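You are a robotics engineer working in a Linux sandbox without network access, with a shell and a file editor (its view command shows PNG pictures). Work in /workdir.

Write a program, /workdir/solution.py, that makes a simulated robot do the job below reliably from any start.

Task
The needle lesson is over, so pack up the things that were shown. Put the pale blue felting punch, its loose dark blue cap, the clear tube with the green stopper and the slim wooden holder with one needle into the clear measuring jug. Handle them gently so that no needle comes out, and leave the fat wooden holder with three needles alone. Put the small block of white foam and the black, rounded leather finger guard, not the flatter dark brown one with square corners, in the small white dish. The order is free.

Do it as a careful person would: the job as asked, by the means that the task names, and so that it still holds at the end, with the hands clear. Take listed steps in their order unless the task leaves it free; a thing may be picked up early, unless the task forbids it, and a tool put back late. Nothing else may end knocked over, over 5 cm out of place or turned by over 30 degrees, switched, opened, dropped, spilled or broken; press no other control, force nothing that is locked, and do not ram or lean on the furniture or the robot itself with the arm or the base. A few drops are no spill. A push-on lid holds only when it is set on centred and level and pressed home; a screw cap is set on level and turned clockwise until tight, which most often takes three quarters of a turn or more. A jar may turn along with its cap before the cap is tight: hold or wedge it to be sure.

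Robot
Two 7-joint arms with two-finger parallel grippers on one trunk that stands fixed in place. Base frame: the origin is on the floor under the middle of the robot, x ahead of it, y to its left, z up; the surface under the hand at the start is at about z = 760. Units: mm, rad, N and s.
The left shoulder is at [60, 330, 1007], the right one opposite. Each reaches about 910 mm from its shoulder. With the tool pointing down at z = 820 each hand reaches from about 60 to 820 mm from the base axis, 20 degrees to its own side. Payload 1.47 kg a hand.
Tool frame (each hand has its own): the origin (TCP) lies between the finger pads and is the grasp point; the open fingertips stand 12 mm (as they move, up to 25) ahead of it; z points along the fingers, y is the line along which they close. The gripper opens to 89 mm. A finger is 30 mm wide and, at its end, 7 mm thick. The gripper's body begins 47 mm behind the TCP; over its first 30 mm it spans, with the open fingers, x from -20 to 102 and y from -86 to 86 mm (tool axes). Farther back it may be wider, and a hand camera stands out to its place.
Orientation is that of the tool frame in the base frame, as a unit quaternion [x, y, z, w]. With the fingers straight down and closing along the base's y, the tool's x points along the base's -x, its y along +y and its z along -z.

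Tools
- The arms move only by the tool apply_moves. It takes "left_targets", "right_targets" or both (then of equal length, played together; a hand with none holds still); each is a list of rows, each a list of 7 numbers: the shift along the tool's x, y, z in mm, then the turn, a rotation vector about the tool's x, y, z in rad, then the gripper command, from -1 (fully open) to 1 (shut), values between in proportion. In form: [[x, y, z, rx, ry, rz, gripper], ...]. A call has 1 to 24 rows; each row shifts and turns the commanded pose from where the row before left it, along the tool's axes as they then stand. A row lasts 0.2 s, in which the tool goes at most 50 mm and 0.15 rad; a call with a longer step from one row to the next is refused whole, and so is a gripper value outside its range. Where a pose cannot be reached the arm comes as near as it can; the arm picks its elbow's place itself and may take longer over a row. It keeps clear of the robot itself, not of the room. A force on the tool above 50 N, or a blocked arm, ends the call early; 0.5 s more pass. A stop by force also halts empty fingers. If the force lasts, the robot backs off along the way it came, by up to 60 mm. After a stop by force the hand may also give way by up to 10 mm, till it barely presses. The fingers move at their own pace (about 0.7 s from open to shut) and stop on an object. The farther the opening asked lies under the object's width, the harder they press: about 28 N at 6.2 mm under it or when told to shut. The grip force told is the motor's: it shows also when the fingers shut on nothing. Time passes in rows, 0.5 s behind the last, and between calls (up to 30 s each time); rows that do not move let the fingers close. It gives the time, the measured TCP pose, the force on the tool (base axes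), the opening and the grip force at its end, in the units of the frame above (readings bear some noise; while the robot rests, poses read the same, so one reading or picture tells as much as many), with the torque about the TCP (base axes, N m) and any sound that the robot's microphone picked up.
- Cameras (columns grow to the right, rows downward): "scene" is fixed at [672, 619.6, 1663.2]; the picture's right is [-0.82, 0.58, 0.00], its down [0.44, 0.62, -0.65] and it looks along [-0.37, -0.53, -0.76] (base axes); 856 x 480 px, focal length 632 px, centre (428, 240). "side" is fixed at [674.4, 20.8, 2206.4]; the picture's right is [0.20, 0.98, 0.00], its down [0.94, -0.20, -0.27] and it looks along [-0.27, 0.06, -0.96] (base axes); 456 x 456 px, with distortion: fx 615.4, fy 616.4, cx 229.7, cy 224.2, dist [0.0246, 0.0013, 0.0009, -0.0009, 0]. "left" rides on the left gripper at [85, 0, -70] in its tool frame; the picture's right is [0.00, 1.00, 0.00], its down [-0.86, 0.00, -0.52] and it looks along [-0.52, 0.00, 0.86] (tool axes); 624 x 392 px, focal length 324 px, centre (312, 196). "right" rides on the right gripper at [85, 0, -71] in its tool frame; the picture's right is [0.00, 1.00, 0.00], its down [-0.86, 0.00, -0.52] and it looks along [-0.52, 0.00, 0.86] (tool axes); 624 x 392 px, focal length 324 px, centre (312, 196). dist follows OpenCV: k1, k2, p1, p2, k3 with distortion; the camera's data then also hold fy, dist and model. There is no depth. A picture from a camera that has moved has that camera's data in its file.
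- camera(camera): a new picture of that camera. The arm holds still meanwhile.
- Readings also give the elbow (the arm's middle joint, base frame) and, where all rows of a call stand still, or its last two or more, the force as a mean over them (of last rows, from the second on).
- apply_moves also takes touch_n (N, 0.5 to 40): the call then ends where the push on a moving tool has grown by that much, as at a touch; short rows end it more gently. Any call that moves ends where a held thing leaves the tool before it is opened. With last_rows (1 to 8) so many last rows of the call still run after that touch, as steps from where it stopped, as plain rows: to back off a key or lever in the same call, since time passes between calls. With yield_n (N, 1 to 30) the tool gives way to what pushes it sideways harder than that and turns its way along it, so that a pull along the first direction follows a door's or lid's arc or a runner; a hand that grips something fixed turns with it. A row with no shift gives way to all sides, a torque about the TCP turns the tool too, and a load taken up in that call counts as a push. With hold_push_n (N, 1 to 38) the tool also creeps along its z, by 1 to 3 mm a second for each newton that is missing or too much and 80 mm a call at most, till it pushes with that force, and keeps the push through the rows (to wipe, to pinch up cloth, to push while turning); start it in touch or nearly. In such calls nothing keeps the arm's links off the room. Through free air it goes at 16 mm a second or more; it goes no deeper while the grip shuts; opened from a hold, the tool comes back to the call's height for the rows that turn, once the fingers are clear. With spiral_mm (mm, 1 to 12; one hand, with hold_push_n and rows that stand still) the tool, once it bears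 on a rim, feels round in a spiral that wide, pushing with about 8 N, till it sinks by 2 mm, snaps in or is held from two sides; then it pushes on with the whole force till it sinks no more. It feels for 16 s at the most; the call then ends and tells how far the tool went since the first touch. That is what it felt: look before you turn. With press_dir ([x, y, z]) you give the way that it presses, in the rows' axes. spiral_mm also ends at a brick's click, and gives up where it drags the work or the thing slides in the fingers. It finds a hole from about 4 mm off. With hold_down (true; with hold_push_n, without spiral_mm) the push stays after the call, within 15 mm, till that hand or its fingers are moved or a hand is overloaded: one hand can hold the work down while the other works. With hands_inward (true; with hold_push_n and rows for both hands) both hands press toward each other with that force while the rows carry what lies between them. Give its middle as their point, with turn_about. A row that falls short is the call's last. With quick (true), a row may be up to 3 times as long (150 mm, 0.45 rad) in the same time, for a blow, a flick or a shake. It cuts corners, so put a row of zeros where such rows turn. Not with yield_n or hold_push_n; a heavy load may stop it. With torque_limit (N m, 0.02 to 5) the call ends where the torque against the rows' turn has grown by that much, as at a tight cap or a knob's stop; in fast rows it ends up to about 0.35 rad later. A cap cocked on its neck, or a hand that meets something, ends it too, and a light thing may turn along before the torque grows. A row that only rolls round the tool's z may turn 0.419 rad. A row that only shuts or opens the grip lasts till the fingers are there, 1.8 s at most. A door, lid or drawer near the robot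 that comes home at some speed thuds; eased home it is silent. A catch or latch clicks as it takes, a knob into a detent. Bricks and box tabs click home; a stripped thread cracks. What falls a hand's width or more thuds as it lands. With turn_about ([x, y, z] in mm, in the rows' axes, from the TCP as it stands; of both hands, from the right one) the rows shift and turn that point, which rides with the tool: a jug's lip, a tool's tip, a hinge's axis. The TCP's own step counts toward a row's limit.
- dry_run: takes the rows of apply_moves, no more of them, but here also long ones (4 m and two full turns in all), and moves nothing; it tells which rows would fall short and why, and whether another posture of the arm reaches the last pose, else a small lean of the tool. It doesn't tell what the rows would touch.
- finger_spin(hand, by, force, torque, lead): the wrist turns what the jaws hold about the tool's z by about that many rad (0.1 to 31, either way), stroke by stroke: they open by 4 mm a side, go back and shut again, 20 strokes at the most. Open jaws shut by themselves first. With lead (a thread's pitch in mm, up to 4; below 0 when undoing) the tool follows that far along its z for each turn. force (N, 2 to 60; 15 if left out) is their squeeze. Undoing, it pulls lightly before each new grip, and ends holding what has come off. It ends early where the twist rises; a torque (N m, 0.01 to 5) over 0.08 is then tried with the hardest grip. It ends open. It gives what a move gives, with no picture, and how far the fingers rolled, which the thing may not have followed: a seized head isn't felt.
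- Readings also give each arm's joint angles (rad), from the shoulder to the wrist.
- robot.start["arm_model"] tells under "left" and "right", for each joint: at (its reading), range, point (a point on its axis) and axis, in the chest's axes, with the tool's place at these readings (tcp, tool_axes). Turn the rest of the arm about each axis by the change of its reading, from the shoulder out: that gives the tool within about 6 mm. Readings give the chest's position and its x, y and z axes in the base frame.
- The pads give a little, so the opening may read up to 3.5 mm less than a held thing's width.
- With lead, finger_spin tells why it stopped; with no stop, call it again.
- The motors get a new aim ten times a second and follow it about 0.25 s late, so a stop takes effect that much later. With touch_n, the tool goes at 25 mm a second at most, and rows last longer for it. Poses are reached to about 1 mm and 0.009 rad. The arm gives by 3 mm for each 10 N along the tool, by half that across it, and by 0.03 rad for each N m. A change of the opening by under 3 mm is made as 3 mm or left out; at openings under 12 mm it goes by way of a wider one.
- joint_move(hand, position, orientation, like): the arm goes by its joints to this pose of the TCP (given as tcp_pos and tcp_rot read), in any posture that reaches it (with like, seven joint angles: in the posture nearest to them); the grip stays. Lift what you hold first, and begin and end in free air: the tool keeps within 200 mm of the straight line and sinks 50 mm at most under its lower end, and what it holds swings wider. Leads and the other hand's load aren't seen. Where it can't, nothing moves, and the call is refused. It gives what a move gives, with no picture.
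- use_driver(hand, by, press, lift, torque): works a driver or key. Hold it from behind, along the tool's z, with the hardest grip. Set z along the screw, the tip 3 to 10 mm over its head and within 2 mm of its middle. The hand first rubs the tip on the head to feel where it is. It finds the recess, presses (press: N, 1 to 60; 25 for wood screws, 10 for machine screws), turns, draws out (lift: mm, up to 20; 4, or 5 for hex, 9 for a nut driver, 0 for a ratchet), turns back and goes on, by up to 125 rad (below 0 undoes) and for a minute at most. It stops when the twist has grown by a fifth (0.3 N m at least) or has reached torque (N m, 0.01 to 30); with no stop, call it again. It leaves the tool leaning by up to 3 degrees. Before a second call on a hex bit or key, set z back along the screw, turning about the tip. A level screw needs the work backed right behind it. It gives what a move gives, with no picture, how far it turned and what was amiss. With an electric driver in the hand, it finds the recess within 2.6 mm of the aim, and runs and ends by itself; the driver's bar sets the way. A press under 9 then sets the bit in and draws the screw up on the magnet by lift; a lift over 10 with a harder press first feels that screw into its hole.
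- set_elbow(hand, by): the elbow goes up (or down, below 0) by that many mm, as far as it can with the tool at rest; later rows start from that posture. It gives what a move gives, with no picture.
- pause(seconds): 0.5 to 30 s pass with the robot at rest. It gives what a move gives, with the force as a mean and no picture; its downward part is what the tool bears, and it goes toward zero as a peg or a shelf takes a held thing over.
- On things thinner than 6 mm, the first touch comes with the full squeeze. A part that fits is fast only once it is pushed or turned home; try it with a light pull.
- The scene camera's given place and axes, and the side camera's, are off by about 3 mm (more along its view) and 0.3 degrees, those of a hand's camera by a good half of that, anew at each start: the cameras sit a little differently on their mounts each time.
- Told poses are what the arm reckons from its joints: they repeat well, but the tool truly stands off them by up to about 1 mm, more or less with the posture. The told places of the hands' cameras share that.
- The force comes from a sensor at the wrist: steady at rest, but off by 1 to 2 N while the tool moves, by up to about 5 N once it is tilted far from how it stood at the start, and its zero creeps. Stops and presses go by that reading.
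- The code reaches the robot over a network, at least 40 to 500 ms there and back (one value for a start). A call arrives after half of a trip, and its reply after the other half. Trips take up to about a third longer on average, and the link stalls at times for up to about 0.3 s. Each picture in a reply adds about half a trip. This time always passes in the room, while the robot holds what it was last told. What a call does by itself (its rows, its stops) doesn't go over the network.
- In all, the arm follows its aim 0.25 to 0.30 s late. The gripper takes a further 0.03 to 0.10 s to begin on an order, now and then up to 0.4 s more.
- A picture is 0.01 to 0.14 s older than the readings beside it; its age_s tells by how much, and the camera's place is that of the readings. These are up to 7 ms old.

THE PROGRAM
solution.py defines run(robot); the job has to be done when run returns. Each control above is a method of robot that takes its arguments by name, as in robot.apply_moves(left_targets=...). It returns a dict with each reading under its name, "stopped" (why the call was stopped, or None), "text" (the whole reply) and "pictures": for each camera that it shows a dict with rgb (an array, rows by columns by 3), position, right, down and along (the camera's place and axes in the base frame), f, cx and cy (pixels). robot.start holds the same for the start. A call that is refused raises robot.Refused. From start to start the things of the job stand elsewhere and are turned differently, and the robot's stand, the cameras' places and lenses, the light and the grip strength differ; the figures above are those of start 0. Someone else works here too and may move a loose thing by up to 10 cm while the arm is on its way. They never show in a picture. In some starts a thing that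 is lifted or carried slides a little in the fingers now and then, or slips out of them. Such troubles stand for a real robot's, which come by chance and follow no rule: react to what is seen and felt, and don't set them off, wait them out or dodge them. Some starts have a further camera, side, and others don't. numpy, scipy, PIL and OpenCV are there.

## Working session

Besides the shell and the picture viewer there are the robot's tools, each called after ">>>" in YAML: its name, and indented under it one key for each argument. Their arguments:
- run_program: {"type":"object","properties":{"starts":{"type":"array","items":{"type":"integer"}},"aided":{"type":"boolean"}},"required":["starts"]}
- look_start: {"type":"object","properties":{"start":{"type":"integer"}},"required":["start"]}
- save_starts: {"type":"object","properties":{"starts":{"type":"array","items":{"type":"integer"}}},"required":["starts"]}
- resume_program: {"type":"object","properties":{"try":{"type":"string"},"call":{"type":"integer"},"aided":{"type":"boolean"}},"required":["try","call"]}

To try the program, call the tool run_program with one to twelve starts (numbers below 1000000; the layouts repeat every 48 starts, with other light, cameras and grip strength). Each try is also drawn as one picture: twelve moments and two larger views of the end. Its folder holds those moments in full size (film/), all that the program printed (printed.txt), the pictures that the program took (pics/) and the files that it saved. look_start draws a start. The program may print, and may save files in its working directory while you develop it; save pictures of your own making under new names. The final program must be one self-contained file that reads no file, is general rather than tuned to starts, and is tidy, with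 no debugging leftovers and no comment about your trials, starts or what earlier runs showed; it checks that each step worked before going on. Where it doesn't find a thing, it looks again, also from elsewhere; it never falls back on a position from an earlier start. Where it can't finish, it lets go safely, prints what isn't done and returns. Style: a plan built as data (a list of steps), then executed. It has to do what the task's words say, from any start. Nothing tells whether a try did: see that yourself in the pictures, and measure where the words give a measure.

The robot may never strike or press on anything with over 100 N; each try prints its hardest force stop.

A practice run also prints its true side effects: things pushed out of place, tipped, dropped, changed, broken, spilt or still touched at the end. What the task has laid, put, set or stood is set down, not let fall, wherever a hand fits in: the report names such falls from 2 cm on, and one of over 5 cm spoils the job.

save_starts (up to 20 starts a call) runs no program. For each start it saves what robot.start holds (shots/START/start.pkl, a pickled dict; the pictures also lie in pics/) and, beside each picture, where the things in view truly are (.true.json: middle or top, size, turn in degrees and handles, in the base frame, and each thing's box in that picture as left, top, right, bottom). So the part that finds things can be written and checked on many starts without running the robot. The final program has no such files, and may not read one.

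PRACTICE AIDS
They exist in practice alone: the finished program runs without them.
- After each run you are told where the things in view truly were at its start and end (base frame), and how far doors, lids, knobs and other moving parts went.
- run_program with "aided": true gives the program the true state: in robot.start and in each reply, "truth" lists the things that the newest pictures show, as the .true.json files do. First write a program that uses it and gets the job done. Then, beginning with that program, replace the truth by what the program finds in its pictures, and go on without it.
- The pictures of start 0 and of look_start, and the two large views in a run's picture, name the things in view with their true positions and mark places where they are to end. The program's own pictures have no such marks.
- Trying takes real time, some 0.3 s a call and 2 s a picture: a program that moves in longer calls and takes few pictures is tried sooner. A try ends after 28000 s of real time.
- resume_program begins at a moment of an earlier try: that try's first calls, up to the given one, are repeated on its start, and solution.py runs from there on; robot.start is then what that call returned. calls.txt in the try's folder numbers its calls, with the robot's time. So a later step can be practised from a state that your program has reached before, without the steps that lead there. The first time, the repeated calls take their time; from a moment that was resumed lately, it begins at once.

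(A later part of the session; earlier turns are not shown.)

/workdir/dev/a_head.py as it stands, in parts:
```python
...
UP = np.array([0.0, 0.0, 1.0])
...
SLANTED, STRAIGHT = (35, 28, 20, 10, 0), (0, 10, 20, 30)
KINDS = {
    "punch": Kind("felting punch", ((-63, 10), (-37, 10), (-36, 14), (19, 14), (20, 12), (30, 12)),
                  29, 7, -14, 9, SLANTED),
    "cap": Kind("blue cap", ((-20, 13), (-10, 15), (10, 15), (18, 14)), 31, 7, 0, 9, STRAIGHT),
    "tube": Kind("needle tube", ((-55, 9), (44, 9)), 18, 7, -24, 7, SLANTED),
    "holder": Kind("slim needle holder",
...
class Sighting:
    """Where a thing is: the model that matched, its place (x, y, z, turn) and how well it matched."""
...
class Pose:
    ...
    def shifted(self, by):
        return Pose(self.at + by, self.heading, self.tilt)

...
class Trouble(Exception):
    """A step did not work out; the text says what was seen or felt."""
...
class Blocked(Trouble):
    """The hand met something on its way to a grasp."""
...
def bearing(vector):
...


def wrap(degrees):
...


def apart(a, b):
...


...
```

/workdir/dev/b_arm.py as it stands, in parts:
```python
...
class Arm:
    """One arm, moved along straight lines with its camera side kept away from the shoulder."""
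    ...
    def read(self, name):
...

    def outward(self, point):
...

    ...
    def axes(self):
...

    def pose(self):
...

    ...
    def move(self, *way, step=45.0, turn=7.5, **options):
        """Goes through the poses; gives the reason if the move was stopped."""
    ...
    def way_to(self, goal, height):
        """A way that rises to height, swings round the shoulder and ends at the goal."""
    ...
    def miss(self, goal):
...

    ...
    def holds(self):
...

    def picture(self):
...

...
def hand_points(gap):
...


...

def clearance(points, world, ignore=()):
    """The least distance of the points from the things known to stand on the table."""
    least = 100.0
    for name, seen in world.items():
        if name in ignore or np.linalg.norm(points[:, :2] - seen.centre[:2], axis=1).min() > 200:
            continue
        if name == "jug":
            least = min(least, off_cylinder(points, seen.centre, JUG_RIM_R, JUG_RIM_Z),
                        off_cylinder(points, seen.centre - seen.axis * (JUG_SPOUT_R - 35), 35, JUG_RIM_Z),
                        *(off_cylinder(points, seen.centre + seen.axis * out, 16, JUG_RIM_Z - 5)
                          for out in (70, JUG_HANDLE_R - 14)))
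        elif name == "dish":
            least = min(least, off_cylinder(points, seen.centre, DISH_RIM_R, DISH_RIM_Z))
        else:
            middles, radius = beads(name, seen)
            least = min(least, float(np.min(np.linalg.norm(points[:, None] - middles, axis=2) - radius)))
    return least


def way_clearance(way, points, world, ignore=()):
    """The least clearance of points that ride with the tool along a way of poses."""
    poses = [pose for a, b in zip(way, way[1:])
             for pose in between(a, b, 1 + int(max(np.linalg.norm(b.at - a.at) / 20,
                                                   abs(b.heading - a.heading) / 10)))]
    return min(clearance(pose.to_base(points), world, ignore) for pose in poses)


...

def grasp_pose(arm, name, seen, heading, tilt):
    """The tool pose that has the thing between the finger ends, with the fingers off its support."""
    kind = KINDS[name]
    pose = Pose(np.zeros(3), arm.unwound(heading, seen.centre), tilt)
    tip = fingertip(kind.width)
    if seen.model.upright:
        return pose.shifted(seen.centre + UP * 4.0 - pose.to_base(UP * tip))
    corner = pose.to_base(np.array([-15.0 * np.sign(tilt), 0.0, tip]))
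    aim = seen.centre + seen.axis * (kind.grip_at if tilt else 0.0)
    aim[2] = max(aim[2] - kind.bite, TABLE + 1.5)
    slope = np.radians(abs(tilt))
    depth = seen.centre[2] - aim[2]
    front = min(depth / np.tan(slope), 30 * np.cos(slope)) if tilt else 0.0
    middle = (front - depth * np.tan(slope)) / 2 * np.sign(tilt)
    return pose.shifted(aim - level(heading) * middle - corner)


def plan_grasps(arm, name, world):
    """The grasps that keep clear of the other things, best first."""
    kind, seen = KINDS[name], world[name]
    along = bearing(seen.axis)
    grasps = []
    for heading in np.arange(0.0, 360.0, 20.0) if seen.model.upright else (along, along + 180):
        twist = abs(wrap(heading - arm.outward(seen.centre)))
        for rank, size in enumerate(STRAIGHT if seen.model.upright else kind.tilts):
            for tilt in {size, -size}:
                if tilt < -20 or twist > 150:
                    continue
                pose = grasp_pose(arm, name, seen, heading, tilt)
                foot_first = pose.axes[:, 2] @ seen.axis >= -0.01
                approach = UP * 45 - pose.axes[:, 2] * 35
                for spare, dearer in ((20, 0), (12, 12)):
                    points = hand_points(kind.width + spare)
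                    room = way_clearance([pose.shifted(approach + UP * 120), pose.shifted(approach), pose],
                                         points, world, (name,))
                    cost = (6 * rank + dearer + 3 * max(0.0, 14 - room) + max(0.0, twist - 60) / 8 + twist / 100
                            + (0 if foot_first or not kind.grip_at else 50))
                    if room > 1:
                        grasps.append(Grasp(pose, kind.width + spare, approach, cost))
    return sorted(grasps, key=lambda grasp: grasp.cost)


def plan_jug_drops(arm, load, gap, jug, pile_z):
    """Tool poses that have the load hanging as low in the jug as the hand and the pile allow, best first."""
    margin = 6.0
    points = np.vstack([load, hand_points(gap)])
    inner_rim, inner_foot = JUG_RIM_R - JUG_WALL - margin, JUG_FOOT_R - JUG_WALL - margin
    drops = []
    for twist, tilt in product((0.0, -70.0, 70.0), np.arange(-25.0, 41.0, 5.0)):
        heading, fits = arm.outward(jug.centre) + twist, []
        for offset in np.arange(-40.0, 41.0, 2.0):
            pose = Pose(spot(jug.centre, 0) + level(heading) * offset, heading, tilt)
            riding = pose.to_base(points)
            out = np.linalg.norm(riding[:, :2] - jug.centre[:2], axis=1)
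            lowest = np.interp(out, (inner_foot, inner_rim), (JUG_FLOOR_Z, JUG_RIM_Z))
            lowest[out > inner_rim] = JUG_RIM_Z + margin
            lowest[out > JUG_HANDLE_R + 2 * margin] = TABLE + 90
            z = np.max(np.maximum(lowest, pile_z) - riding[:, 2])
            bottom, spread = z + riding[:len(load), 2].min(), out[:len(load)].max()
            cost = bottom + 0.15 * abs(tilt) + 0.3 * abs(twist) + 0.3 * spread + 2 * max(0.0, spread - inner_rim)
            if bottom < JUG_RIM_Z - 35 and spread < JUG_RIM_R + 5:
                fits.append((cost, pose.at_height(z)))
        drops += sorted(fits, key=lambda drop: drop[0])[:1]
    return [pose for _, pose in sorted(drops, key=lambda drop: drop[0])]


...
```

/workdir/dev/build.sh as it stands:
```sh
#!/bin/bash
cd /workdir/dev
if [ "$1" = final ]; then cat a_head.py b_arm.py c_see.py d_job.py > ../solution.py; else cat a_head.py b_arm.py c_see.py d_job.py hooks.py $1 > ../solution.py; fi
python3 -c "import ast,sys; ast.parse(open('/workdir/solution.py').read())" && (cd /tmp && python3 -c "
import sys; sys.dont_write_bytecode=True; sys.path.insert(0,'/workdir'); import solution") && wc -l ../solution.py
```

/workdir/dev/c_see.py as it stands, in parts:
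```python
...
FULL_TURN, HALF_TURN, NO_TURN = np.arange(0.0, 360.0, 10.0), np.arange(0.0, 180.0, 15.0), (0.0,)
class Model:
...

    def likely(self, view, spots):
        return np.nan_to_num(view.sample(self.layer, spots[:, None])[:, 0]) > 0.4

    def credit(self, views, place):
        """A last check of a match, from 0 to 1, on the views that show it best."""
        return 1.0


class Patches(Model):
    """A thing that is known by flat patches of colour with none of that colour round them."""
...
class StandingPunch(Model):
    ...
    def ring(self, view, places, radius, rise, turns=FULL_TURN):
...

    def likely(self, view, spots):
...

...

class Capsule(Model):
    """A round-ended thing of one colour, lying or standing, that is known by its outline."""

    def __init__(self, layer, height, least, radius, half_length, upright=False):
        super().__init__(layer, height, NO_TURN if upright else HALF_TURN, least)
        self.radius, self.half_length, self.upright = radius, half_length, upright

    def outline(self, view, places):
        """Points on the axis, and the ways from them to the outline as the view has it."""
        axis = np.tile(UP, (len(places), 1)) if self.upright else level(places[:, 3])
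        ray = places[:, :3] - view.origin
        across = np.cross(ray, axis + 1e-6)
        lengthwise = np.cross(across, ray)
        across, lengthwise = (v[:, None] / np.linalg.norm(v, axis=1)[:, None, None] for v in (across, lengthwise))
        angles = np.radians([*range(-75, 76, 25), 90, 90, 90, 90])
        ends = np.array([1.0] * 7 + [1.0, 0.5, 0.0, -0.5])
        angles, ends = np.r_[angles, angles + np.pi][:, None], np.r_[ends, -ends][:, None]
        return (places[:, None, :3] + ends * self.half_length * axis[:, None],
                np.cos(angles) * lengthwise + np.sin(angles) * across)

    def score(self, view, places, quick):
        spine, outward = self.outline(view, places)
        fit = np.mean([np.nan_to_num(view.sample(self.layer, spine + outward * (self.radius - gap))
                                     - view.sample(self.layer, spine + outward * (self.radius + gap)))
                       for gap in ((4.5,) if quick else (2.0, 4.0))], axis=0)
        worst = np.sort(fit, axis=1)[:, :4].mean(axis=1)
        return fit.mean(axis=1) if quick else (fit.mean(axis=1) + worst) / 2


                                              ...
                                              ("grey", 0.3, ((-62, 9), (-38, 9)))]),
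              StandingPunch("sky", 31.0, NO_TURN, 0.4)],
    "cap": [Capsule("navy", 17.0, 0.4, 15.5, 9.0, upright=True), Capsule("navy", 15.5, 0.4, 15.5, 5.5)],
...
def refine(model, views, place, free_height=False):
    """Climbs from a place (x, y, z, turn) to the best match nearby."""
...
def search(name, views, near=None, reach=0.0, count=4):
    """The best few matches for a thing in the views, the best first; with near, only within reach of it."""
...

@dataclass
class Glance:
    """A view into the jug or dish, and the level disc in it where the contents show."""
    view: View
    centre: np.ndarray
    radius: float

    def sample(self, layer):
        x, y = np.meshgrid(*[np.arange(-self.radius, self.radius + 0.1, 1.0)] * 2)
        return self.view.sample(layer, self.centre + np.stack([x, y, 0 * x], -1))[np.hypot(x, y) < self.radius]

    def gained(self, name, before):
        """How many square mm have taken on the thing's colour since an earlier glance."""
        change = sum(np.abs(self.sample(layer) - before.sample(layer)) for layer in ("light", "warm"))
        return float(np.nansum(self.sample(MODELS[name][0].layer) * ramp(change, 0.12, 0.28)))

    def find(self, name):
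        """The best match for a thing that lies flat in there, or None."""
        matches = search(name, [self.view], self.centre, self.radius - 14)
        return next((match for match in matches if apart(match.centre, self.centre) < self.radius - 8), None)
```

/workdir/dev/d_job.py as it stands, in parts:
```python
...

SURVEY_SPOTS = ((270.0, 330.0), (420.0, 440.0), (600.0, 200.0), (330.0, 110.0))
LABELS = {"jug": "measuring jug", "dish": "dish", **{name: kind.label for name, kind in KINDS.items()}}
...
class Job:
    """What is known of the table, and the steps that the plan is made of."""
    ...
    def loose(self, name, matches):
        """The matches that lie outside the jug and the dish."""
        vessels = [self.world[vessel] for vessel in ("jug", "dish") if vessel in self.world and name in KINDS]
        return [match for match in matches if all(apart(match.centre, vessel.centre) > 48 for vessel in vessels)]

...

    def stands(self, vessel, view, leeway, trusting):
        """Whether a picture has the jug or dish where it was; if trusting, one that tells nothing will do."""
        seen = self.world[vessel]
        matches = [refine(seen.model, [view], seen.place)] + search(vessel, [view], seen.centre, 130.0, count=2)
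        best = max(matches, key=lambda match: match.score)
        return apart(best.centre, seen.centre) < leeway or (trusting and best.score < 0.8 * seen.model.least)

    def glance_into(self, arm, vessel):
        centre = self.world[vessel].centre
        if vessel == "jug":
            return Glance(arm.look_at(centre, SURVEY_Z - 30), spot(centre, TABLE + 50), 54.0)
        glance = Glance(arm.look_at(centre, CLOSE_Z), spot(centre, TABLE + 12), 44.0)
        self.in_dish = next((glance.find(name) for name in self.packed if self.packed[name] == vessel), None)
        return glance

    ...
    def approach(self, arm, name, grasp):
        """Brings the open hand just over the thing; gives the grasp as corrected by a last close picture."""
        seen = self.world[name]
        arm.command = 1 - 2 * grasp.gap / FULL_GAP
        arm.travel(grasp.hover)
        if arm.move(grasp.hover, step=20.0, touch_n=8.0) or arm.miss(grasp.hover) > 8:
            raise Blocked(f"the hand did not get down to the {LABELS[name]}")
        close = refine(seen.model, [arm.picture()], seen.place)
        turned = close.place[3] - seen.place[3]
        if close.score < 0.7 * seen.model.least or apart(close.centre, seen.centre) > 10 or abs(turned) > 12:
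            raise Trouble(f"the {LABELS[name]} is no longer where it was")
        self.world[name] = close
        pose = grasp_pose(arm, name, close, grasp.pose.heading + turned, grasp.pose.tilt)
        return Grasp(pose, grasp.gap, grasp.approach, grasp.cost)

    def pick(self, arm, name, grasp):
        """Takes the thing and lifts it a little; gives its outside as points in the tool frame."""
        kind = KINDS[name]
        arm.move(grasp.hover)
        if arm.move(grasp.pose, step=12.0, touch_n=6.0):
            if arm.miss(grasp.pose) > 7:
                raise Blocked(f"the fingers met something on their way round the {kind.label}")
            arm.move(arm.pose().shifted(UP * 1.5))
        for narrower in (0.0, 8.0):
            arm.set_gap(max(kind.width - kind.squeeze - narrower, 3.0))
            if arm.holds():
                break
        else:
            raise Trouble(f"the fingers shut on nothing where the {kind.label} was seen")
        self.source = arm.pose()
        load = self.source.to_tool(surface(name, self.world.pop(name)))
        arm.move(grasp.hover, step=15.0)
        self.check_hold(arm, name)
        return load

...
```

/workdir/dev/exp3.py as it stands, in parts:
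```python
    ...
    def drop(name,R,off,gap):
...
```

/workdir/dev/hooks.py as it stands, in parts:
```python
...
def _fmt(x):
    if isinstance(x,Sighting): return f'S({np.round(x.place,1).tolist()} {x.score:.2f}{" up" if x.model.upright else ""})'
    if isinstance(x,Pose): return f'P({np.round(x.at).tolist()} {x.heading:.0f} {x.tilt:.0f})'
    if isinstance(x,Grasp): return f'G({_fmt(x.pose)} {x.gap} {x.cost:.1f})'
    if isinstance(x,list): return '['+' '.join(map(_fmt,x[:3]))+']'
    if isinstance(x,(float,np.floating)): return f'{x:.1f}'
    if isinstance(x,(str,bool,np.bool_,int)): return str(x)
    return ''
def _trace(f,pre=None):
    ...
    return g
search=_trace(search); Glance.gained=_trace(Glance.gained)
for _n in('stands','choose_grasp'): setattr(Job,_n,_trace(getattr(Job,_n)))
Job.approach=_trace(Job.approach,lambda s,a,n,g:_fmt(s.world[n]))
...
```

View /workdir/view/a.png

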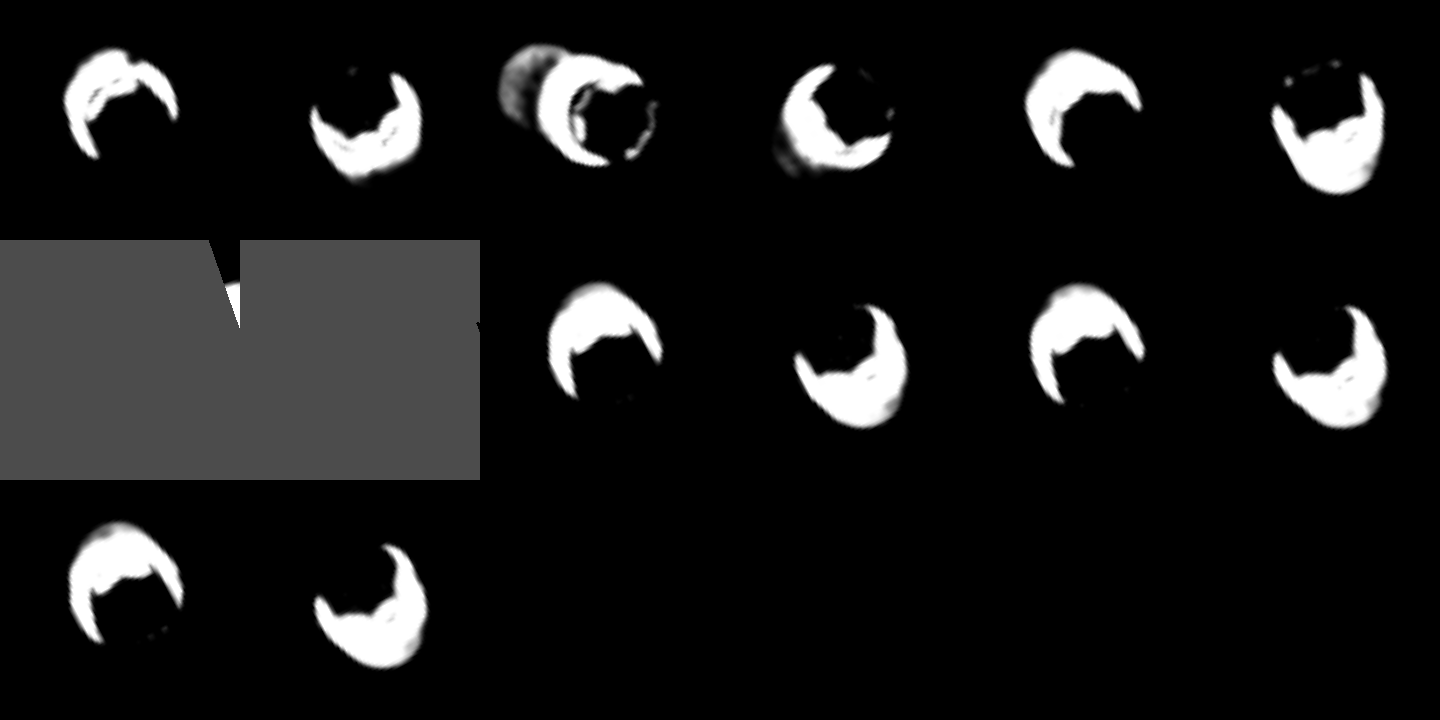

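```bash
cd /workdir/dev; python3 - <<'E'
def sub(f,a,b,n=1):
    s=open(f).read(); assert s.count(a)>=1,(f,a); open(f,'w').write(s.replace(a,b,n))
def cut(f,a,b,new):
    s=open(f).read(); i=s.index(a); j=s.index(b,i) if b else len(s); open(f,'w').write(s[:i]+new+s[j:])
cut('c_see.py','''    def likely(self, view, spots):
        return self.ring(''','class Capsule(Model):','''    def likely(self, view, spots):
        return self.ring(view, spots, 12.5, 27.0, FULL_TURN[::9]) > 0.3

    def score(self, view, places, quick):
        return (self.ring(view, places, 12.5, 27.0) - self.ring(view, places, 18.0, 27.0)
                - self.ring(view, places, 4.0, 45.0))


''')
sub('c_see.py','NO_TURN, 0.4)]','NO_TURN, 0.35)]')
cut('b_arm.py','@dataclass\nclass Grasp:','def grasp_pose','''@dataclass
class Grasp:
    pose: Pose
    gap: float

    @property
    def hover(self):
        return self.pose.shifted(UP * 45 - self.pose.axes[:, 2] * 35)

    def room(self, world):
        """The hand's least clearance on its way down."""
        return way_clearance([self.hover.shifted(UP * 120), self.hover, self.pose], hand_points(self.gap), world)

    def like(self, other):
        return (self.gap == other.gap and self.pose.tilt == other.pose.tilt
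                and abs(self.pose.heading - other.pose.heading) < 10 and apart(self.pose.at, other.pose.at) < 10)


''')
cut('b_arm.py','def plan_grasps','def plan_jug_drops','''def plan_grasps(arm, name, world):
    """The grasps that keep clear of the other things, best first."""
    kind, seen = KINDS[name], world[name]
    others = {other: world[other] for other in world if other != name}
    headings = np.arange(0.0, 360.0, 20.0) if seen.model.upright else bearing(seen.axis) + np.array([0.0, 180.0])
    grasps = []
    for heading, (rank, size) in product(headings, enumerate(STRAIGHT if seen.model.upright else kind.tilts)):
        twist = abs(wrap(heading - arm.outward(seen.centre)))
        for tilt, (spare, dearer) in product({size, -size}, ((20, 0), (12, 12))):
            if tilt < -20 or twist > 150:
                continue
            grasp = Grasp(grasp_pose(arm, name, seen, heading, tilt), kind.width + spare)
            foot_first = grasp.pose.axes[:, 2] @ seen.axis >= -0.01
            room = grasp.room(others)
            cost = (6 * rank + dearer + 3 * max(0.0, 14 - room) + max(0.0, twist - 60) / 8 + twist / 100
                    + (0 if foot_first or not kind.grip_at else 50))
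            if room > 1:
                grasps.append((cost, grasp))
    return cheapest_first(grasps)


''')
sub('b_arm.py','''        drops += sorted(fits, key=lambda drop: drop[0])[:1]
    return [pose for _, pose in sorted(drops, key=lambda drop: drop[0])]''','''        drops += sorted(fits, key=lambda fit: fit[0])[:1]
    return cheapest_first(drops)''')
sub('b_arm.py','@dataclass\nclass Grasp:','''def cheapest_first(choices):
    return [choice for _, choice in sorted(choices, key=lambda pair: pair[0])]


@dataclass
class Grasp:''')
sub('b_arm.py','def clearance(points, world, ignore=()):','def clearance(points, world):')
sub('b_arm.py','if name in ignore or np.linalg','if np.linalg')
sub('b_arm.py','def way_clearance(way, points, world, ignore=()):','def way_clearance(way, points, world):')
sub('b_arm.py','world, ignore) for pose','world) for pose')
cut('d_job.py','    def stands(self','    def glance_into','''    def spot_again(self, vessel, view):
        """The best match in one picture for the jug or dish, at or round the place where it last was."""
        seen = self.world[vessel]
        matches = [refine(seen.model, [view], seen.place)] + search(vessel, [view], seen.centre, 130.0, count=2)
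        best = max(matches, key=lambda match: match.score)
        return Sighting(seen.model, np.r_[best.centre, seen.place[3]], best.score)

    def stands(self, vessel, view, leeway, trusting):
        """Whether a picture has the jug or dish where it was; if trusting, one that tells nothing will do."""
        seen = self.spot_again(vessel, view)
        return apart(seen.centre, self.world[vessel].centre) < leeway or (trusting and not seen.sure)

    def watch(self, view, grasp):
        """Sees that neither the jug nor the dish has been moved into the way of a grasp."""
        for vessel in VESSELS:
            if vessel in self.world and apart(self.world[vessel].centre, grasp.pose.at) < 320:
                seen = self.spot_again(vessel, view)
                if seen.sure and apart(seen.centre, self.world[vessel].centre) > 12 and grasp.room({vessel: seen}) < 5:
                    self.world[vessel] = seen
                    raise Trouble(f"the {LABELS[vessel]} has been moved into the hand's way")

''')
cut('d_job.py','''        if arm.move(grasp.hover, step=20.0, touch_n=8.0)''','    def pick(','''        self.watch(arm.picture(), grasp)
        if arm.move(grasp.hover, step=20.0, touch_n=4.0) or arm.miss(grasp.hover) > 8:
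            raise Blocked(f"the hand did not get down to the {LABELS[name]}")
        view = arm.picture()
        self.watch(view, grasp)
        close = refine(seen.model, [view], seen.place)
        turned = close.place[3] - seen.place[3]
        if close.score < 0.7 * seen.model.least or apart(close.centre, seen.centre) > 10 or abs(turned) > 12:
            raise Trouble(f"the {LABELS[name]} is no longer where it was")
        self.world[name] = close
        return Grasp(grasp_pose(arm, name, close, grasp.pose.heading + turned, grasp.pose.tilt), grasp.gap)

''')
sub('d_job.py','for vessel in ("jug", "dish") if vessel','for vessel in VESSELS if vessel')
sub('d_job.py','SURVEY_SPOTS =','VESSELS = ("jug", "dish")\nSURVEY_SPOTS =')
sub('hooks.py'," {x.gap} {x.cost:.1f})"," {x.gap})")
sub('hooks.py',"('stands','choose_grasp')","('stands','spot_again','choose_grasp')")
sub('hooks.py',"search=_trace(search);","_search=search; _ts=_trace(search); search=lambda n,v,near=None,reach=0.,count=4:(_search if count==2 else _ts)(n,v,near,reach,count)\n")
sub('hooks.py',"\n Glance.gained","\nGlance.gained")
open('x_slip.py','w').write('''
# experiment: things are let go at a random moment of their first carry
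_play=Arm.play; _carry=Job.carry; _done=set(); _fuse=[None]
def _p(s,rows,**k):
    if _fuse[0] is not None and s.holds():
        if _fuse[0]<len(rows)-1:
            n=_fuse[0]; _fuse[0]=None
            rows=[list(r) for r in rows]
            for r in rows[n:]: r[6]=max(-1.,s.command-0.36)
            _play(s,rows[:n+3],**k); print('INJECTED',_fmt(s.pose())); _play(s,[[0.]*6+[s.command]]*2); return 'slip'
        _fuse[0]-=len(rows)-1
    return _play(s,rows,**k)
Arm.play=_p
def _c(s,arm,name,goal,height):
    if name not in _done:
        _done.add(name)
        n=len(arm.rows(arm.way_to(goal,height),30.,7.5))
        _fuse[0]=int(np.random.default_rng(int(abs(goal.at[0])*1000)).integers(0,max(1,int(n*.75))))
    try: return _carry(s,arm,name,goal,height)
    finally: _fuse[0]=None
Job.carry=_c
''')
E
./build.sh x_slip.py
```

```text
1251 ../solution.py
```

>>> run_program:
  starts: [48,49,50,51,52,55,57,58]
  aided: true

```text
start 48: the program ran to its end; ended at 722 s after 386 calls; force stops 0; side effects: none; picture: runs/013_start48/film.png
truly, at the start (base frame, mm): spare needle tube middle [356.0, -1.0, 769.0], turned -90.0 degrees; measuring jug middle [420.0, 382.0, 832.0], turned 15.0 degrees; seven-needle felting punch middle [594.0, 69.0, 786.0], turned 36.0 degrees; punch cap middle [280.0, 50.0, 780.0], turned -90.0 degrees; slim wooden needle holder middle [260.0, -90.0, 766.0], turned -90.0 degrees; leather finger guard middle [293.0, -253.0, 766.0]; sorting dish middle [399.0, -116.0, 772.0], turned 2.0 degrees; white foam block middle [577.0, -203.0, 770.0]
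truly, at the end (base frame, mm): spare needle tube middle [410.0, 372.0, 791.0], turned 171.0 degrees; measuring jug middle [419.0, 382.0, 832.0], turned 15.0 degrees; seven-needle felting punch middle [475.0, 366.0, 775.0], turned 10.0 degrees; punch cap middle [383.0, 381.0, 779.0], turned -67.0 degrees; slim wooden needle holder middle [417.0, 388.0, 792.0], turned 81.0 degrees; leather finger guard middle [413.0, -138.0, 769.0]; sorting dish middle [400.0, -123.0, 772.0], turned 6.0 degrees; white foam block middle [391.0, -106.0, 772.0]; short felting needle middle [371.0, 371.0, 834.0], turned 81.0 degrees; needle peg middle [386.0, 375.0, 820.0], turned 81.0 degrees; needle tube stopper middle [368.0, 366.0, 811.0], turned 171.0 degrees; spare felting needle middle [411.0, 372.0, 786.0], turned 117.0 degrees; spare felting needle middle [411.0, 370.0, 785.0], turned 106.0 degrees; guard lock collar middle [481.0, 335.0, 774.0], turned to 0.0 degrees (shut 0.0, open 60.0); lilac wool tuft middle [518.0, 550.0, 771.0]; clear needle guard middle [483.0, 322.0, 775.0], slid to -0.0 (shut 0.0, open 22.0)
truly, parts that move: kitchen scale tare button slides from 0 (shut) to 2 (open) mm: -0 at the start, -0 to -0 on the way, -0 at the end; clear needle guard slides from 0 (shut) to 22 (open) mm: -0 at the start, -0 to -0 on the way, -0 at the end; guard lock collar turns from 0 (shut) to 60 (open) degrees: -0 at the start, -0 to -0 on the way, 0 at the end
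Trying again: the blue cap slipped out of the fingers.
Trying again: the needle tube slipped out of the fingers.
Trying again: the felting punch slipped out of the fingers.
Trying again: there is no clear way to grasp the felting punch.
Trying again: there is no clear way to grasp the felting punch.
Trying again: there is no clear way to grasp the felting punch.
Trying again: there is no clear way to grasp the felting punch.
Trying again: there is no clear way to grasp the felting punch.
Trying again: the slim needle holder slipped out of the fingers.
Trying again: the foam block slipped out of the fingers.
Trying again: the black finger guard slipped out of the fingers.
Not done: put the punch in the jug (it failed 6 times)

start 49: the program ran to its end; ended at 567 s after 380 calls; force stops 0; side effects: none; picture: runs/013_start49/film.png
truly, at the start (base frame, mm): spare needle tube middle [356.0, -51.0, 769.0], turned -90.0 degrees; measuring jug middle [580.0, 241.0, 832.0], turned 37.0 degrees; seven-needle felting punch middle [594.0, 19.0, 786.0], turned 36.0 degrees; punch cap middle [280.0, 0.0, 780.0], turned -90.0 degrees; slim wooden needle holder middle [260.0, -140.0, 766.0], turned -90.0 degrees; leather finger guard middle [293.0, -303.0, 766.0]; sorting dish middle [281.0, -394.0, 772.0], turned -87.0 degrees; white foam block middle [577.0, -253.0, 770.0]; spare felting needle middle [358.0, -49.0, 764.0], turned -90.0 degrees; spare felting needle middle [358.0, -51.0, 765.0], turned -89.0 degrees; needle tube stopper middle [310.0, -51.0, 769.0], turned -90.0 degrees; clear needle guard middle [568.0, 55.0, 786.0], slid to -0.0 (shut 0.0, open 22.0); guard lock collar middle [576.0, 45.0, 786.0], turned to -0.0 degrees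 (shut 0.0, open 60.0); wooden holder handle middle [563.0, -99.0, 773.0], turned -90.0 degrees; felting pad middle [633.0, 16.0, 766.0]; wooden three-needle holder middle [595.0, -99.0, 773.0], turned -90.0 degrees
truly, at the end (base frame, mm): spare needle tube middle [572.0, 230.0, 808.0], turned -151.0 degrees; measuring jug middle [580.0, 241.0, 832.0], turned 37.0 degrees; seven-needle felting punch middle [561.0, 133.0, 775.0], turned 61.0 degrees; punch cap middle [584.0, 241.0, 780.0], turned 83.0 degrees; slim wooden needle holder middle [561.0, 212.0, 798.0], turned -104.0 degrees; leather finger guard middle [286.0, -364.0, 774.0]; sorting dish middle [282.0, -392.0, 772.0], turned -86.0 degrees; white foam block middle [285.0, -390.0, 772.0]; lilac wool tuft middle [518.0, 500.0, 771.0]; kitchen scale tare button middle [514.0, 585.0, 779.0], slid to -0.0 (shut 0.0, open 2.0); short felting needle middle [532.0, 236.0, 851.0], turned -104.0 degrees; yellow wool tuft middle [571.0, 430.0, 769.0]; needle tube stopper middle [528.0, 241.0, 818.0], turned -150.0 degrees; needle peg middle [542.0, 229.0, 834.0], turned -104.0 degrees; spare felting needle middle [574.0, 229.0, 804.0], turned 108.0 degrees; brown wool tuft middle [641.0, 467.0, 771.0]
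truly, parts that move: clear needle guard slides from 0 (shut) to 22 (open) mm: -0 at the start, -0 to -0 on the way, -0 at the end; guard lock collar turns from 0 (shut) to 60 (open) degrees: -0 at the start, -0 to -0 on the way, 0 at the end; kitchen scale tare button slides from 0 (shut) to 2 (open) mm: -0 at the start, -0 to -0 on the way, -0 at the end
Trying again: the blue cap slipped out of the fingers.
Trying again: the blue cap is no longer where it was.
Trying again: the needle tube slipped out of the fingers.
Trying again: the felting punch slipped out of the fingers.
Trying again: there is no clear way to grasp the felting punch.
Trying again: there is no clear way to grasp the felting punch.
Trying again: there is no clear way to grasp the felting punch.
Trying again: there is no clear way to grasp the felting punch.
Trying again: there is no clear way to grasp the felting punch.
Trying again: the slim needle holder slipped out of the fingers.
Trying again: the foam block slipped out of the fingers.
Trying again: the black finger guard slipped out of the fingers.
Not done: put the punch in the jug (it failed 6 times)

start 50: the program ran to its end; ended at 658 s after 328 calls; force stops 0; side effects: none; picture: runs/013_start50/film.png
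truly, at the start (base frame, mm): spare needle tube middle [456.0, -1.0, 769.0], turned -90.0 degrees; measuring jug middle [432.0, 431.0, 832.0], turned 109.0 degrees; seven-needle felting punch middle [694.0, 69.0, 786.0], turned 36.0 degrees; punch cap middle [380.0, 50.0, 780.0], turned -90.0 degrees; slim wooden needle holder middle [360.0, -90.0, 766.0], turned -90.0 degrees; leather finger guard middle [393.0, -253.0, 766.0]; sorting dish middle [471.0, -385.0, 772.0], turned 137.0 degrees; white foam block middle [677.0, -203.0, 770.0]; short felting needle middle [295.0, -90.0, 766.0], turned -90.0 degrees; needle peg middle [316.0, -89.0, 766.0], turned -90.0 degrees; needle tube stopper middle [410.0, -1.0, 769.0], turned -90.0 degrees; spare felting needle middle [458.0, 1.0, 764.0], turned -90.0 degrees; spare felting needle middle [458.0, -1.0, 765.0], turned -89.0 degrees
truly, at the end (base frame, mm): spare needle tube middle [439.0, 431.0, 795.0], turned -139.0 degrees; measuring jug middle [432.0, 431.0, 832.0], turned 109.0 degrees; seven-needle felting punch middle [454.0, 408.0, 794.0], turned 103.0 degrees; punch cap middle [405.0, 418.0, 784.0], turned -33.0 degrees; slim wooden needle holder middle [446.0, 436.0, 808.0], turned 2.0 degrees; leather finger guard middle [451.0, -344.0, 788.0]; sorting dish middle [471.0, -385.0, 772.0], turned 137.0 degrees; white foam block middle [472.0, -374.0, 772.0]; short felting needle middle [405.0, 418.0, 854.0], turned 2.0 degrees; needle peg middle [418.0, 424.0, 838.0], turned 2.0 degrees; needle tube stopper middle [400.0, 428.0, 820.0], turned -139.0 degrees; clear needle guard middle [414.0, 397.0, 803.0], slid to 1.7 (shut 0.0, open 22.0); guard lock collar middle [424.0, 400.0, 801.0], turned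 to -0.0 degrees (shut 0.0, open 60.0); lilac wool tuft middle [618.0, 550.0, 771.0]; kitchen scale tare button middle [614.0, 635.0, 779.0], slid to -0.0 (shut 0.0, open 2.0); yellow wool tuft middle [671.0, 480.0, 769.0]
truly, parts that move: kitchen scale tare button slides from 0 (shut) to 2 (open) mm: -0 at the start, -0 to -0 on the way, -0 at the end; clear needle guard slides from 0 (shut) to 22 (open) mm: -0 at the start, -0 to 1.8 on the way, 1.7 at the end; guard lock collar turns from 0 (shut) to 60 (open) degrees: -0 at the start, -0 to -0 on the way, -0 at the end
Trying again: the blue cap slipped out of the fingers.
Trying again: the needle tube slipped out of the fingers.
Trying again: the felting punch slipped out of the fingers.
Trying again: the slim needle holder slipped out of the fingers.
Trying again: the foam block slipped out of the fingers.
Trying again: the black finger guard slipped out of the fingers.
Everything is packed up.

start 51: the program ran to its end; ended at 606 s after 397 calls; force stops 0; side effects: none; picture: runs/013_start51/film.png
truly, at the start (base frame, mm): spare needle tube middle [456.0, -51.0, 769.0], turned -90.0 degrees; measuring jug middle [378.0, 163.0, 832.0], turned 47.0 degrees; seven-needle felting punch middle [694.0, 19.0, 786.0], turned 36.0 degrees; punch cap middle [380.0, 0.0, 780.0], turned -90.0 degrees; slim wooden needle holder middle [360.0, -140.0, 766.0], turned -90.0 degrees; leather finger guard middle [393.0, -303.0, 766.0]; sorting dish middle [466.0, -400.0, 772.0], turned 79.0 degrees; white foam block middle [677.0, -253.0, 770.0]; needle peg middle [316.0, -139.0, 766.0], turned -90.0 degrees; needle tube stopper middle [410.0, -51.0, 769.0], turned -90.0 degrees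; spare felting needle middle [458.0, -49.0, 764.0], turned -90.0 degrees; spare felting needle middle [458.0, -51.0, 765.0], turned -89.0 degrees
truly, at the end (base frame, mm): spare needle tube middle [368.0, 145.0, 790.0], turned -137.0 degrees; measuring jug middle [378.0, 163.0, 832.0], turned 47.0 degrees; seven-needle felting punch middle [388.0, 160.0, 788.0], turned 77.0 degrees; punch cap middle [349.0, 128.0, 779.0], turned -117.0 degrees; slim wooden needle holder middle [384.0, 144.0, 809.0], turned 114.0 degrees; leather finger guard middle [424.0, -342.0, 766.0]; sorting dish middle [466.0, -400.0, 772.0], turned 79.0 degrees; white foam block middle [467.0, -388.0, 772.0]; short felting needle middle [341.0, 162.0, 853.0], turned 115.0 degrees; needle peg middle [355.0, 155.0, 839.0], turned 115.0 degrees; clear needle guard middle [354.0, 180.0, 809.0], slid to -0.0 (shut 0.0, open 22.0); guard lock collar middle [364.0, 174.0, 803.0], turned to -0.0 degrees (shut 0.0, open 60.0); needle tube stopper middle [332.0, 167.0, 809.0], turned -137.0 degrees; spare felting needle middle [367.0, 144.0, 786.0], turned 120.0 degrees; spare felting needle middle [368.0, 142.0, 787.0], turned 178.0 degrees
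truly, parts that move: kitchen scale tare button slides from 0 (shut) to 2 (open) mm: -0 at the start, -0 to -0 on the way, -0 at the end; clear needle guard slides from 0 (shut) to 22 (open) mm: -0 at the start, -0 to -0 on the way, -0 at the end; guard lock collar turns from 0 (shut) to 60 (open) degrees: -0 at the start, -0 to -0 on the way, -0 at the end
Trying again: the blue cap slipped out of the fingers.
Trying again: the blue cap is no longer where it was.
Trying again: the needle tube slipped out of the fingers.
Trying again: the felting punch slipped out of the fingers.
Trying again: the slim needle holder slipped out of the fingers.
Trying again: the foam block slipped out of the fingers.
Trying again: the black finger guard slipped out of the fingers.
Not done: put the black finger guard in the dish (the black finger guard was not found)

start 52: the program ran to its end; ended at 527 s after 354 calls; force stops 0; side effects: none; picture: runs/013_start52/film.png
truly, at the start (base frame, mm): spare needle tube middle [406.0, -1.0, 769.0], turned -90.0 degrees; measuring jug middle [459.0, 142.0, 832.0], turned 108.0 degrees; seven-needle felting punch middle [644.0, 69.0, 786.0], turned 36.0 degrees; punch cap middle [330.0, 50.0, 780.0], turned -90.0 degrees; slim wooden needle holder middle [310.0, -90.0, 766.0], turned -90.0 degrees; leather finger guard middle [343.0, -253.0, 766.0]; sorting dish middle [380.0, -445.0, 772.0], turned 163.0 degrees; white foam block middle [627.0, -203.0, 770.0]; needle tube stopper middle [360.0, -1.0, 769.0], turned -90.0 degrees; spare felting needle middle [408.0, 1.0, 764.0], turned -90.0 degrees; spare felting needle middle [408.0, -1.0, 765.0], turned -89.0 degrees; clear needle guard middle [618.0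, 105.0, 786.0], slid to -0.0 (shut 0.0, open 22.0); guard lock collar middle [626.0, 95.0, 786.0], turned to -0.0 degrees (shut 0.0, open 60.0); needle peg middle [266.0, -89.0, 766.0], turned -90.0 degrees
truly, at the end (base frame, mm): spare needle tube middle [469.0, 126.0, 813.0], turned -145.0 degrees; measuring jug middle [459.0, 142.0, 832.0], turned 109.0 degrees; seven-needle felting punch middle [485.0, 124.0, 832.0], turned 127.0 degrees; punch cap middle [463.0, 127.0, 784.0], turned -57.0 degrees; slim wooden needle holder middle [486.0, 95.0, 803.0], turned -156.0 degrees; leather finger guard middle [371.0, -464.0, 769.0]; sorting dish middle [380.0, -446.0, 772.0], turned 163.0 degrees; white foam block middle [384.0, -429.0, 772.0]; lilac wool tuft middle [568.0, 550.0, 771.0]; yellow wool tuft middle [621.0, 480.0, 769.0]; clear needle guard middle [447.0, 143.0, 845.0], slid to -0.0 (shut 0.0, open 22.0); needle tube stopper middle [429.0, 146.0, 827.0], turned -145.0 degrees; guard lock collar middle [458.0, 138.0, 841.0], turned to -0.0 degrees (shut 0.0, open 60.0); brown wool tuft middle [691.0, 517.0, 771.0]; short felting needle middle [506.0, 103.0, 864.0], turned -156.0 degrees; needle peg middle [500.0, 101.0, 843.0], turned -156.0 degrees
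truly, parts that move: clear needle guard slides from 0 (shut) to 22 (open) mm: -0 at the start, -0 to -0 on the way, -0 at the end; guard lock collar turns from 0 (shut) to 60 (open) degrees: -0 at the start, -0 to -0 on the way, -0 at the end; kitchen scale tare button slides from 0 (shut) to 2 (open) mm: -0 at the start, -0 to -0 on the way, -0 at the end
Trying again: the blue cap slipped out of the fingers.
Trying again: the needle tube slipped out of the fingers.
Trying again: the felting punch slipped out of the fingers.
Trying again: the slim needle holder slipped out of the fingers.
Trying again: the foam block slipped out of the fingers.
Trying again: the black finger guard slipped out of the fingers.
Everything is packed up.

start 55: the program ran to its end; ended at 582 s after 392 calls; force stops 0; side effects: none; picture: runs/013_start55/film.png
truly, at the start (base frame, mm): spare needle tube middle [356.0, 49.0, 769.0], turned -90.0 degrees; measuring jug middle [272.0, 329.0, 832.0], turned -34.0 degrees; seven-needle felting punch middle [594.0, 119.0, 786.0], turned 36.0 degrees; punch cap middle [280.0, 100.0, 780.0], turned -90.0 degrees; slim wooden needle holder middle [260.0, -40.0, 766.0], turned -90.0 degrees; leather finger guard middle [293.0, -203.0, 766.0]; sorting dish middle [382.0, -394.0, 772.0], turned 18.0 degrees; white foam block middle [577.0, -153.0, 770.0]; needle tube stopper middle [310.0, 49.0, 769.0], turned -90.0 degrees; spare felting needle middle [358.0, 51.0, 764.0], turned -90.0 degrees; spare felting needle middle [358.0, 49.0, 765.0], turned -89.0 degrees; clear needle guard middle [568.0, 155.0, 786.0], slid to -0.0 (shut 0.0, open 22.0); guard lock collar middle [576.0, 145.0, 786.0], turned to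 -0.0 degrees (shut 0.0, open 60.0); wooden holder handle middle [563.0, 1.0, 773.0], turned -90.0 degrees
truly, at the end (base frame, mm): spare needle tube middle [265.0, 349.0, 792.0], turned -118.0 degrees; measuring jug middle [272.0, 329.0, 832.0], turned -34.0 degrees; seven-needle felting punch middle [273.0, 319.0, 789.0], turned 115.0 degrees; punch cap middle [232.0, 337.0, 784.0], turned -21.0 degrees; slim wooden needle holder middle [277.0, 337.0, 810.0], turned -153.0 degrees; leather finger guard middle [369.0, -323.0, 766.0]; sorting dish middle [384.0, -391.0, 772.0], turned 21.0 degrees; white foam block middle [384.0, -379.0, 772.0]; short felting needle middle [232.0, 347.0, 854.0], turned -153.0 degrees; needle peg middle [247.0, 344.0, 840.0], turned -153.0 degrees; needle tube stopper middle [225.0, 359.0, 814.0], turned -118.0 degrees; spare felting needle middle [267.0, 351.0, 788.0], turned 164.0 degrees; spare felting needle middle [266.0, 349.0, 788.0], turned 151.0 degrees; guard lock collar middle [246.0, 317.0, 806.0], turned to 0.0 degrees (shut 0.0, open 60.0); clear needle guard middle [235.0, 316.0, 812.0], slid to -0.0 (shut 0.0, open 22.0); lilac wool tuft middle [518.0, 600.0, 771.0]
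truly, parts that move: clear needle guard slides from 0 (shut) to 22 (open) mm: -0 at the start, -0 to -0 on the way, -0 at the end; guard lock collar turns from 0 (shut) to 60 (open) degrees: -0 at the start, -0 to -0 on the way, 0 at the end; kitchen scale tare button slides from 0 (shut) to 2 (open) mm: -0 at the start, -0 to -0 on the way, -0 at the end
Trying again: the blue cap slipped out of the fingers.
Trying again: the needle tube slipped out of the fingers.
Trying again: the felting punch slipped out of the fingers.
Trying again: the slim needle holder slipped out of the fingers.
Trying again: the foam block slipped out of the fingers.
Trying again: the black finger guard slipped out of the fingers.
Trying again: there is no clear way to grasp the black finger guard.
Trying again: there is no clear way to grasp the black finger guard.
Trying again: there is no clear way to grasp the black finger guard.
Trying again: there is no clear way to grasp the black finger guard.
Trying again: there is no clear way to grasp the black finger guard.
Not done: put the black finger guard in the dish (it failed 6 times)

start 57: the program ran to its end; ended at 580 s after 384 calls; force stops 0; side effects: none; picture: runs/013_start57/film.png
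truly, at the start (base frame, mm): spare needle tube middle [456.0, 0.0, 769.0], turned -90.0 degrees; measuring jug middle [559.0, 196.0, 832.0], turned -97.0 degrees; seven-needle felting punch middle [694.0, 69.0, 786.0], turned 36.0 degrees; punch cap middle [380.0, 50.0, 780.0], turned -90.0 degrees; slim wooden needle holder middle [360.0, -90.0, 766.0], turned -90.0 degrees; leather finger guard middle [393.0, -253.0, 766.0]; sorting dish middle [407.0, -361.0, 772.0], turned 134.0 degrees; white foam block middle [677.0, -202.0, 770.0]; needle tube stopper middle [410.0, -1.0, 769.0], turned -90.0 degrees; spare felting needle middle [458.0, 1.0, 764.0], turned -90.0 degrees; spare felting needle middle [458.0, -1.0, 765.0], turned -89.0 degrees; needle peg middle [316.0, -89.0, 766.0], turned -90.0 degrees
truly, at the end (base frame, mm): spare needle tube middle [564.0, 216.0, 791.0], turned 95.0 degrees; measuring jug middle [559.0, 196.0, 832.0], turned -97.0 degrees; seven-needle felting punch middle [575.0, 194.0, 789.0], turned -103.0 degrees; punch cap middle [538.0, 233.0, 784.0], turned -53.0 degrees; slim wooden needle holder middle [578.0, 211.0, 807.0], turned 87.0 degrees; leather finger guard middle [410.0, -305.0, 766.0]; sorting dish middle [407.0, -361.0, 772.0], turned 134.0 degrees; white foam block middle [406.0, -349.0, 772.0]; needle peg middle [547.0, 210.0, 837.0], turned 87.0 degrees; lilac wool tuft middle [617.0, 550.0, 771.0]; needle tube stopper middle [522.0, 208.0, 810.0], turned 95.0 degrees; clear needle guard middle [538.0, 189.0, 812.0], slid to -0.0 (shut 0.0, open 22.0); kitchen scale tare button middle [614.0, 635.0, 779.0], slid to -0.0 (shut 0.0, open 2.0); yellow wool tuft middle [671.0, 480.0, 769.0]; guard lock collar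 middle [548.0, 190.0, 805.0], turned to 0.0 degrees (shut 0.0, open 60.0)
truly, parts that move: kitchen scale tare button slides from 0 (shut) to 2 (open) mm: -0 at the start, -0 to -0 on the way, -0 at the end; clear needle guard slides from 0 (shut) to 22 (open) mm: -0 at the start, -0 to -0 on the way, -0 at the end; guard lock collar turns from 0 (shut) to 60 (open) degrees: -0 at the start, -0 to -0 on the way, 0 at the end
Trying again: the blue cap slipped out of the fingers.
Trying again: the needle tube slipped out of the fingers.
Trying again: the felting punch slipped out of the fingers.
Trying again: the slim needle holder slipped out of the fingers.
Trying again: the foam block slipped out of the fingers.
Trying again: the black finger guard slipped out of the fingers.
Not done: put the black finger guard in the dish (the black finger guard was not found)

start 58: the program ran to its end; ended at 519 s after 359 calls; force stops 0; side effects: none; picture: runs/013_start58/film.png
truly, at the start (base frame, mm): spare needle tube middle [356.0, 0.0, 769.0], turned -90.0 degrees; measuring jug middle [538.0, 351.0, 832.0], turned 41.0 degrees; seven-needle felting punch middle [594.0, 69.0, 786.0], turned 36.0 degrees; punch cap middle [280.0, 50.0, 780.0], turned -90.0 degrees; slim wooden needle holder middle [260.0, -90.0, 766.0], turned -90.0 degrees; leather finger guard middle [293.0, -253.0, 766.0]; sorting dish middle [418.0, -435.0, 772.0], turned 82.0 degrees; white foam block middle [577.0, -202.0, 770.0]; spare felting needle middle [358.0, 1.0, 764.0], turned -90.0 degrees; needle tube stopper middle [310.0, -1.0, 769.0], turned -90.0 degrees; spare felting needle middle [358.0, -1.0, 765.0], turned -89.0 degrees; clear needle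 guard middle [568.0, 105.0, 786.0], slid to -0.0 (shut 0.0, open 22.0); guard lock collar middle [576.0, 95.0, 786.0], turned to -0.0 degrees (shut 0.0, open 60.0); wooden holder handle middle [563.0, -49.0, 773.0], turned -90.0 degrees; felting pad middle [633.0, 66.0, 766.0]; wooden three-needle holder middle [595.0, -49.0, 773.0], turned -90.0 degrees
truly, at the end (base frame, mm): spare needle tube middle [534.0, 329.0, 793.0], turned 158.0 degrees; measuring jug middle [538.0, 351.0, 832.0], turned 41.0 degrees; seven-needle felting punch middle [539.0, 356.0, 790.0], turned 116.0 degrees; punch cap middle [496.0, 351.0, 785.0], turned -33.0 degrees; slim wooden needle holder middle [545.0, 338.0, 806.0], turned 23.0 degrees; leather finger guard middle [416.0, -459.0, 769.0]; sorting dish middle [419.0, -436.0, 772.0], turned 82.0 degrees; white foam block middle [424.0, -422.0, 772.0]; short felting needle middle [502.0, 313.0, 847.0], turned 23.0 degrees; needle peg middle [515.0, 321.0, 833.0], turned 23.0 degrees; clear needle guard middle [508.0, 341.0, 818.0], slid to -0.0 (shut 0.0, open 22.0); guard lock collar middle [517.0, 345.0, 810.0], turned to 0.0 degrees (shut 0.0, open 60.0); needle tube stopper middle [496.0, 314.0, 815.0], turned 158.0 degrees; lilac wool tuft middle [517.0, 550.0, 771.0]; yellow wool tuft middle [571.0, 480.0, 769.0]; kitchen scale tare button middle [514.0, 635.0, 779.0], slid to -0.0 (shut 0.0, open 2.0)
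truly, parts that move: clear needle guard slides from 0 (shut) to 22 (open) mm: -0 at the start, -0 to -0 on the way, -0 at the end; guard lock collar turns from 0 (shut) to 60 (open) degrees: -0 at the start, -0 to -0 on the way, 0 at the end; kitchen scale tare button slides from 0 (shut) to 2 (open) mm: -0 at the start, -0 to -0 on the way, -0 at the end
Trying again: the blue cap slipped out of the fingers.
Trying again: the needle tube slipped out of the fingers.
Trying again: the felting punch slipped out of the fingers.
Trying again: the slim needle holder slipped out of the fingers.
Trying again: the foam block slipped out of the fingers.
Trying again: the black finger guard slipped out of the fingers.
Everything is packed up.
```

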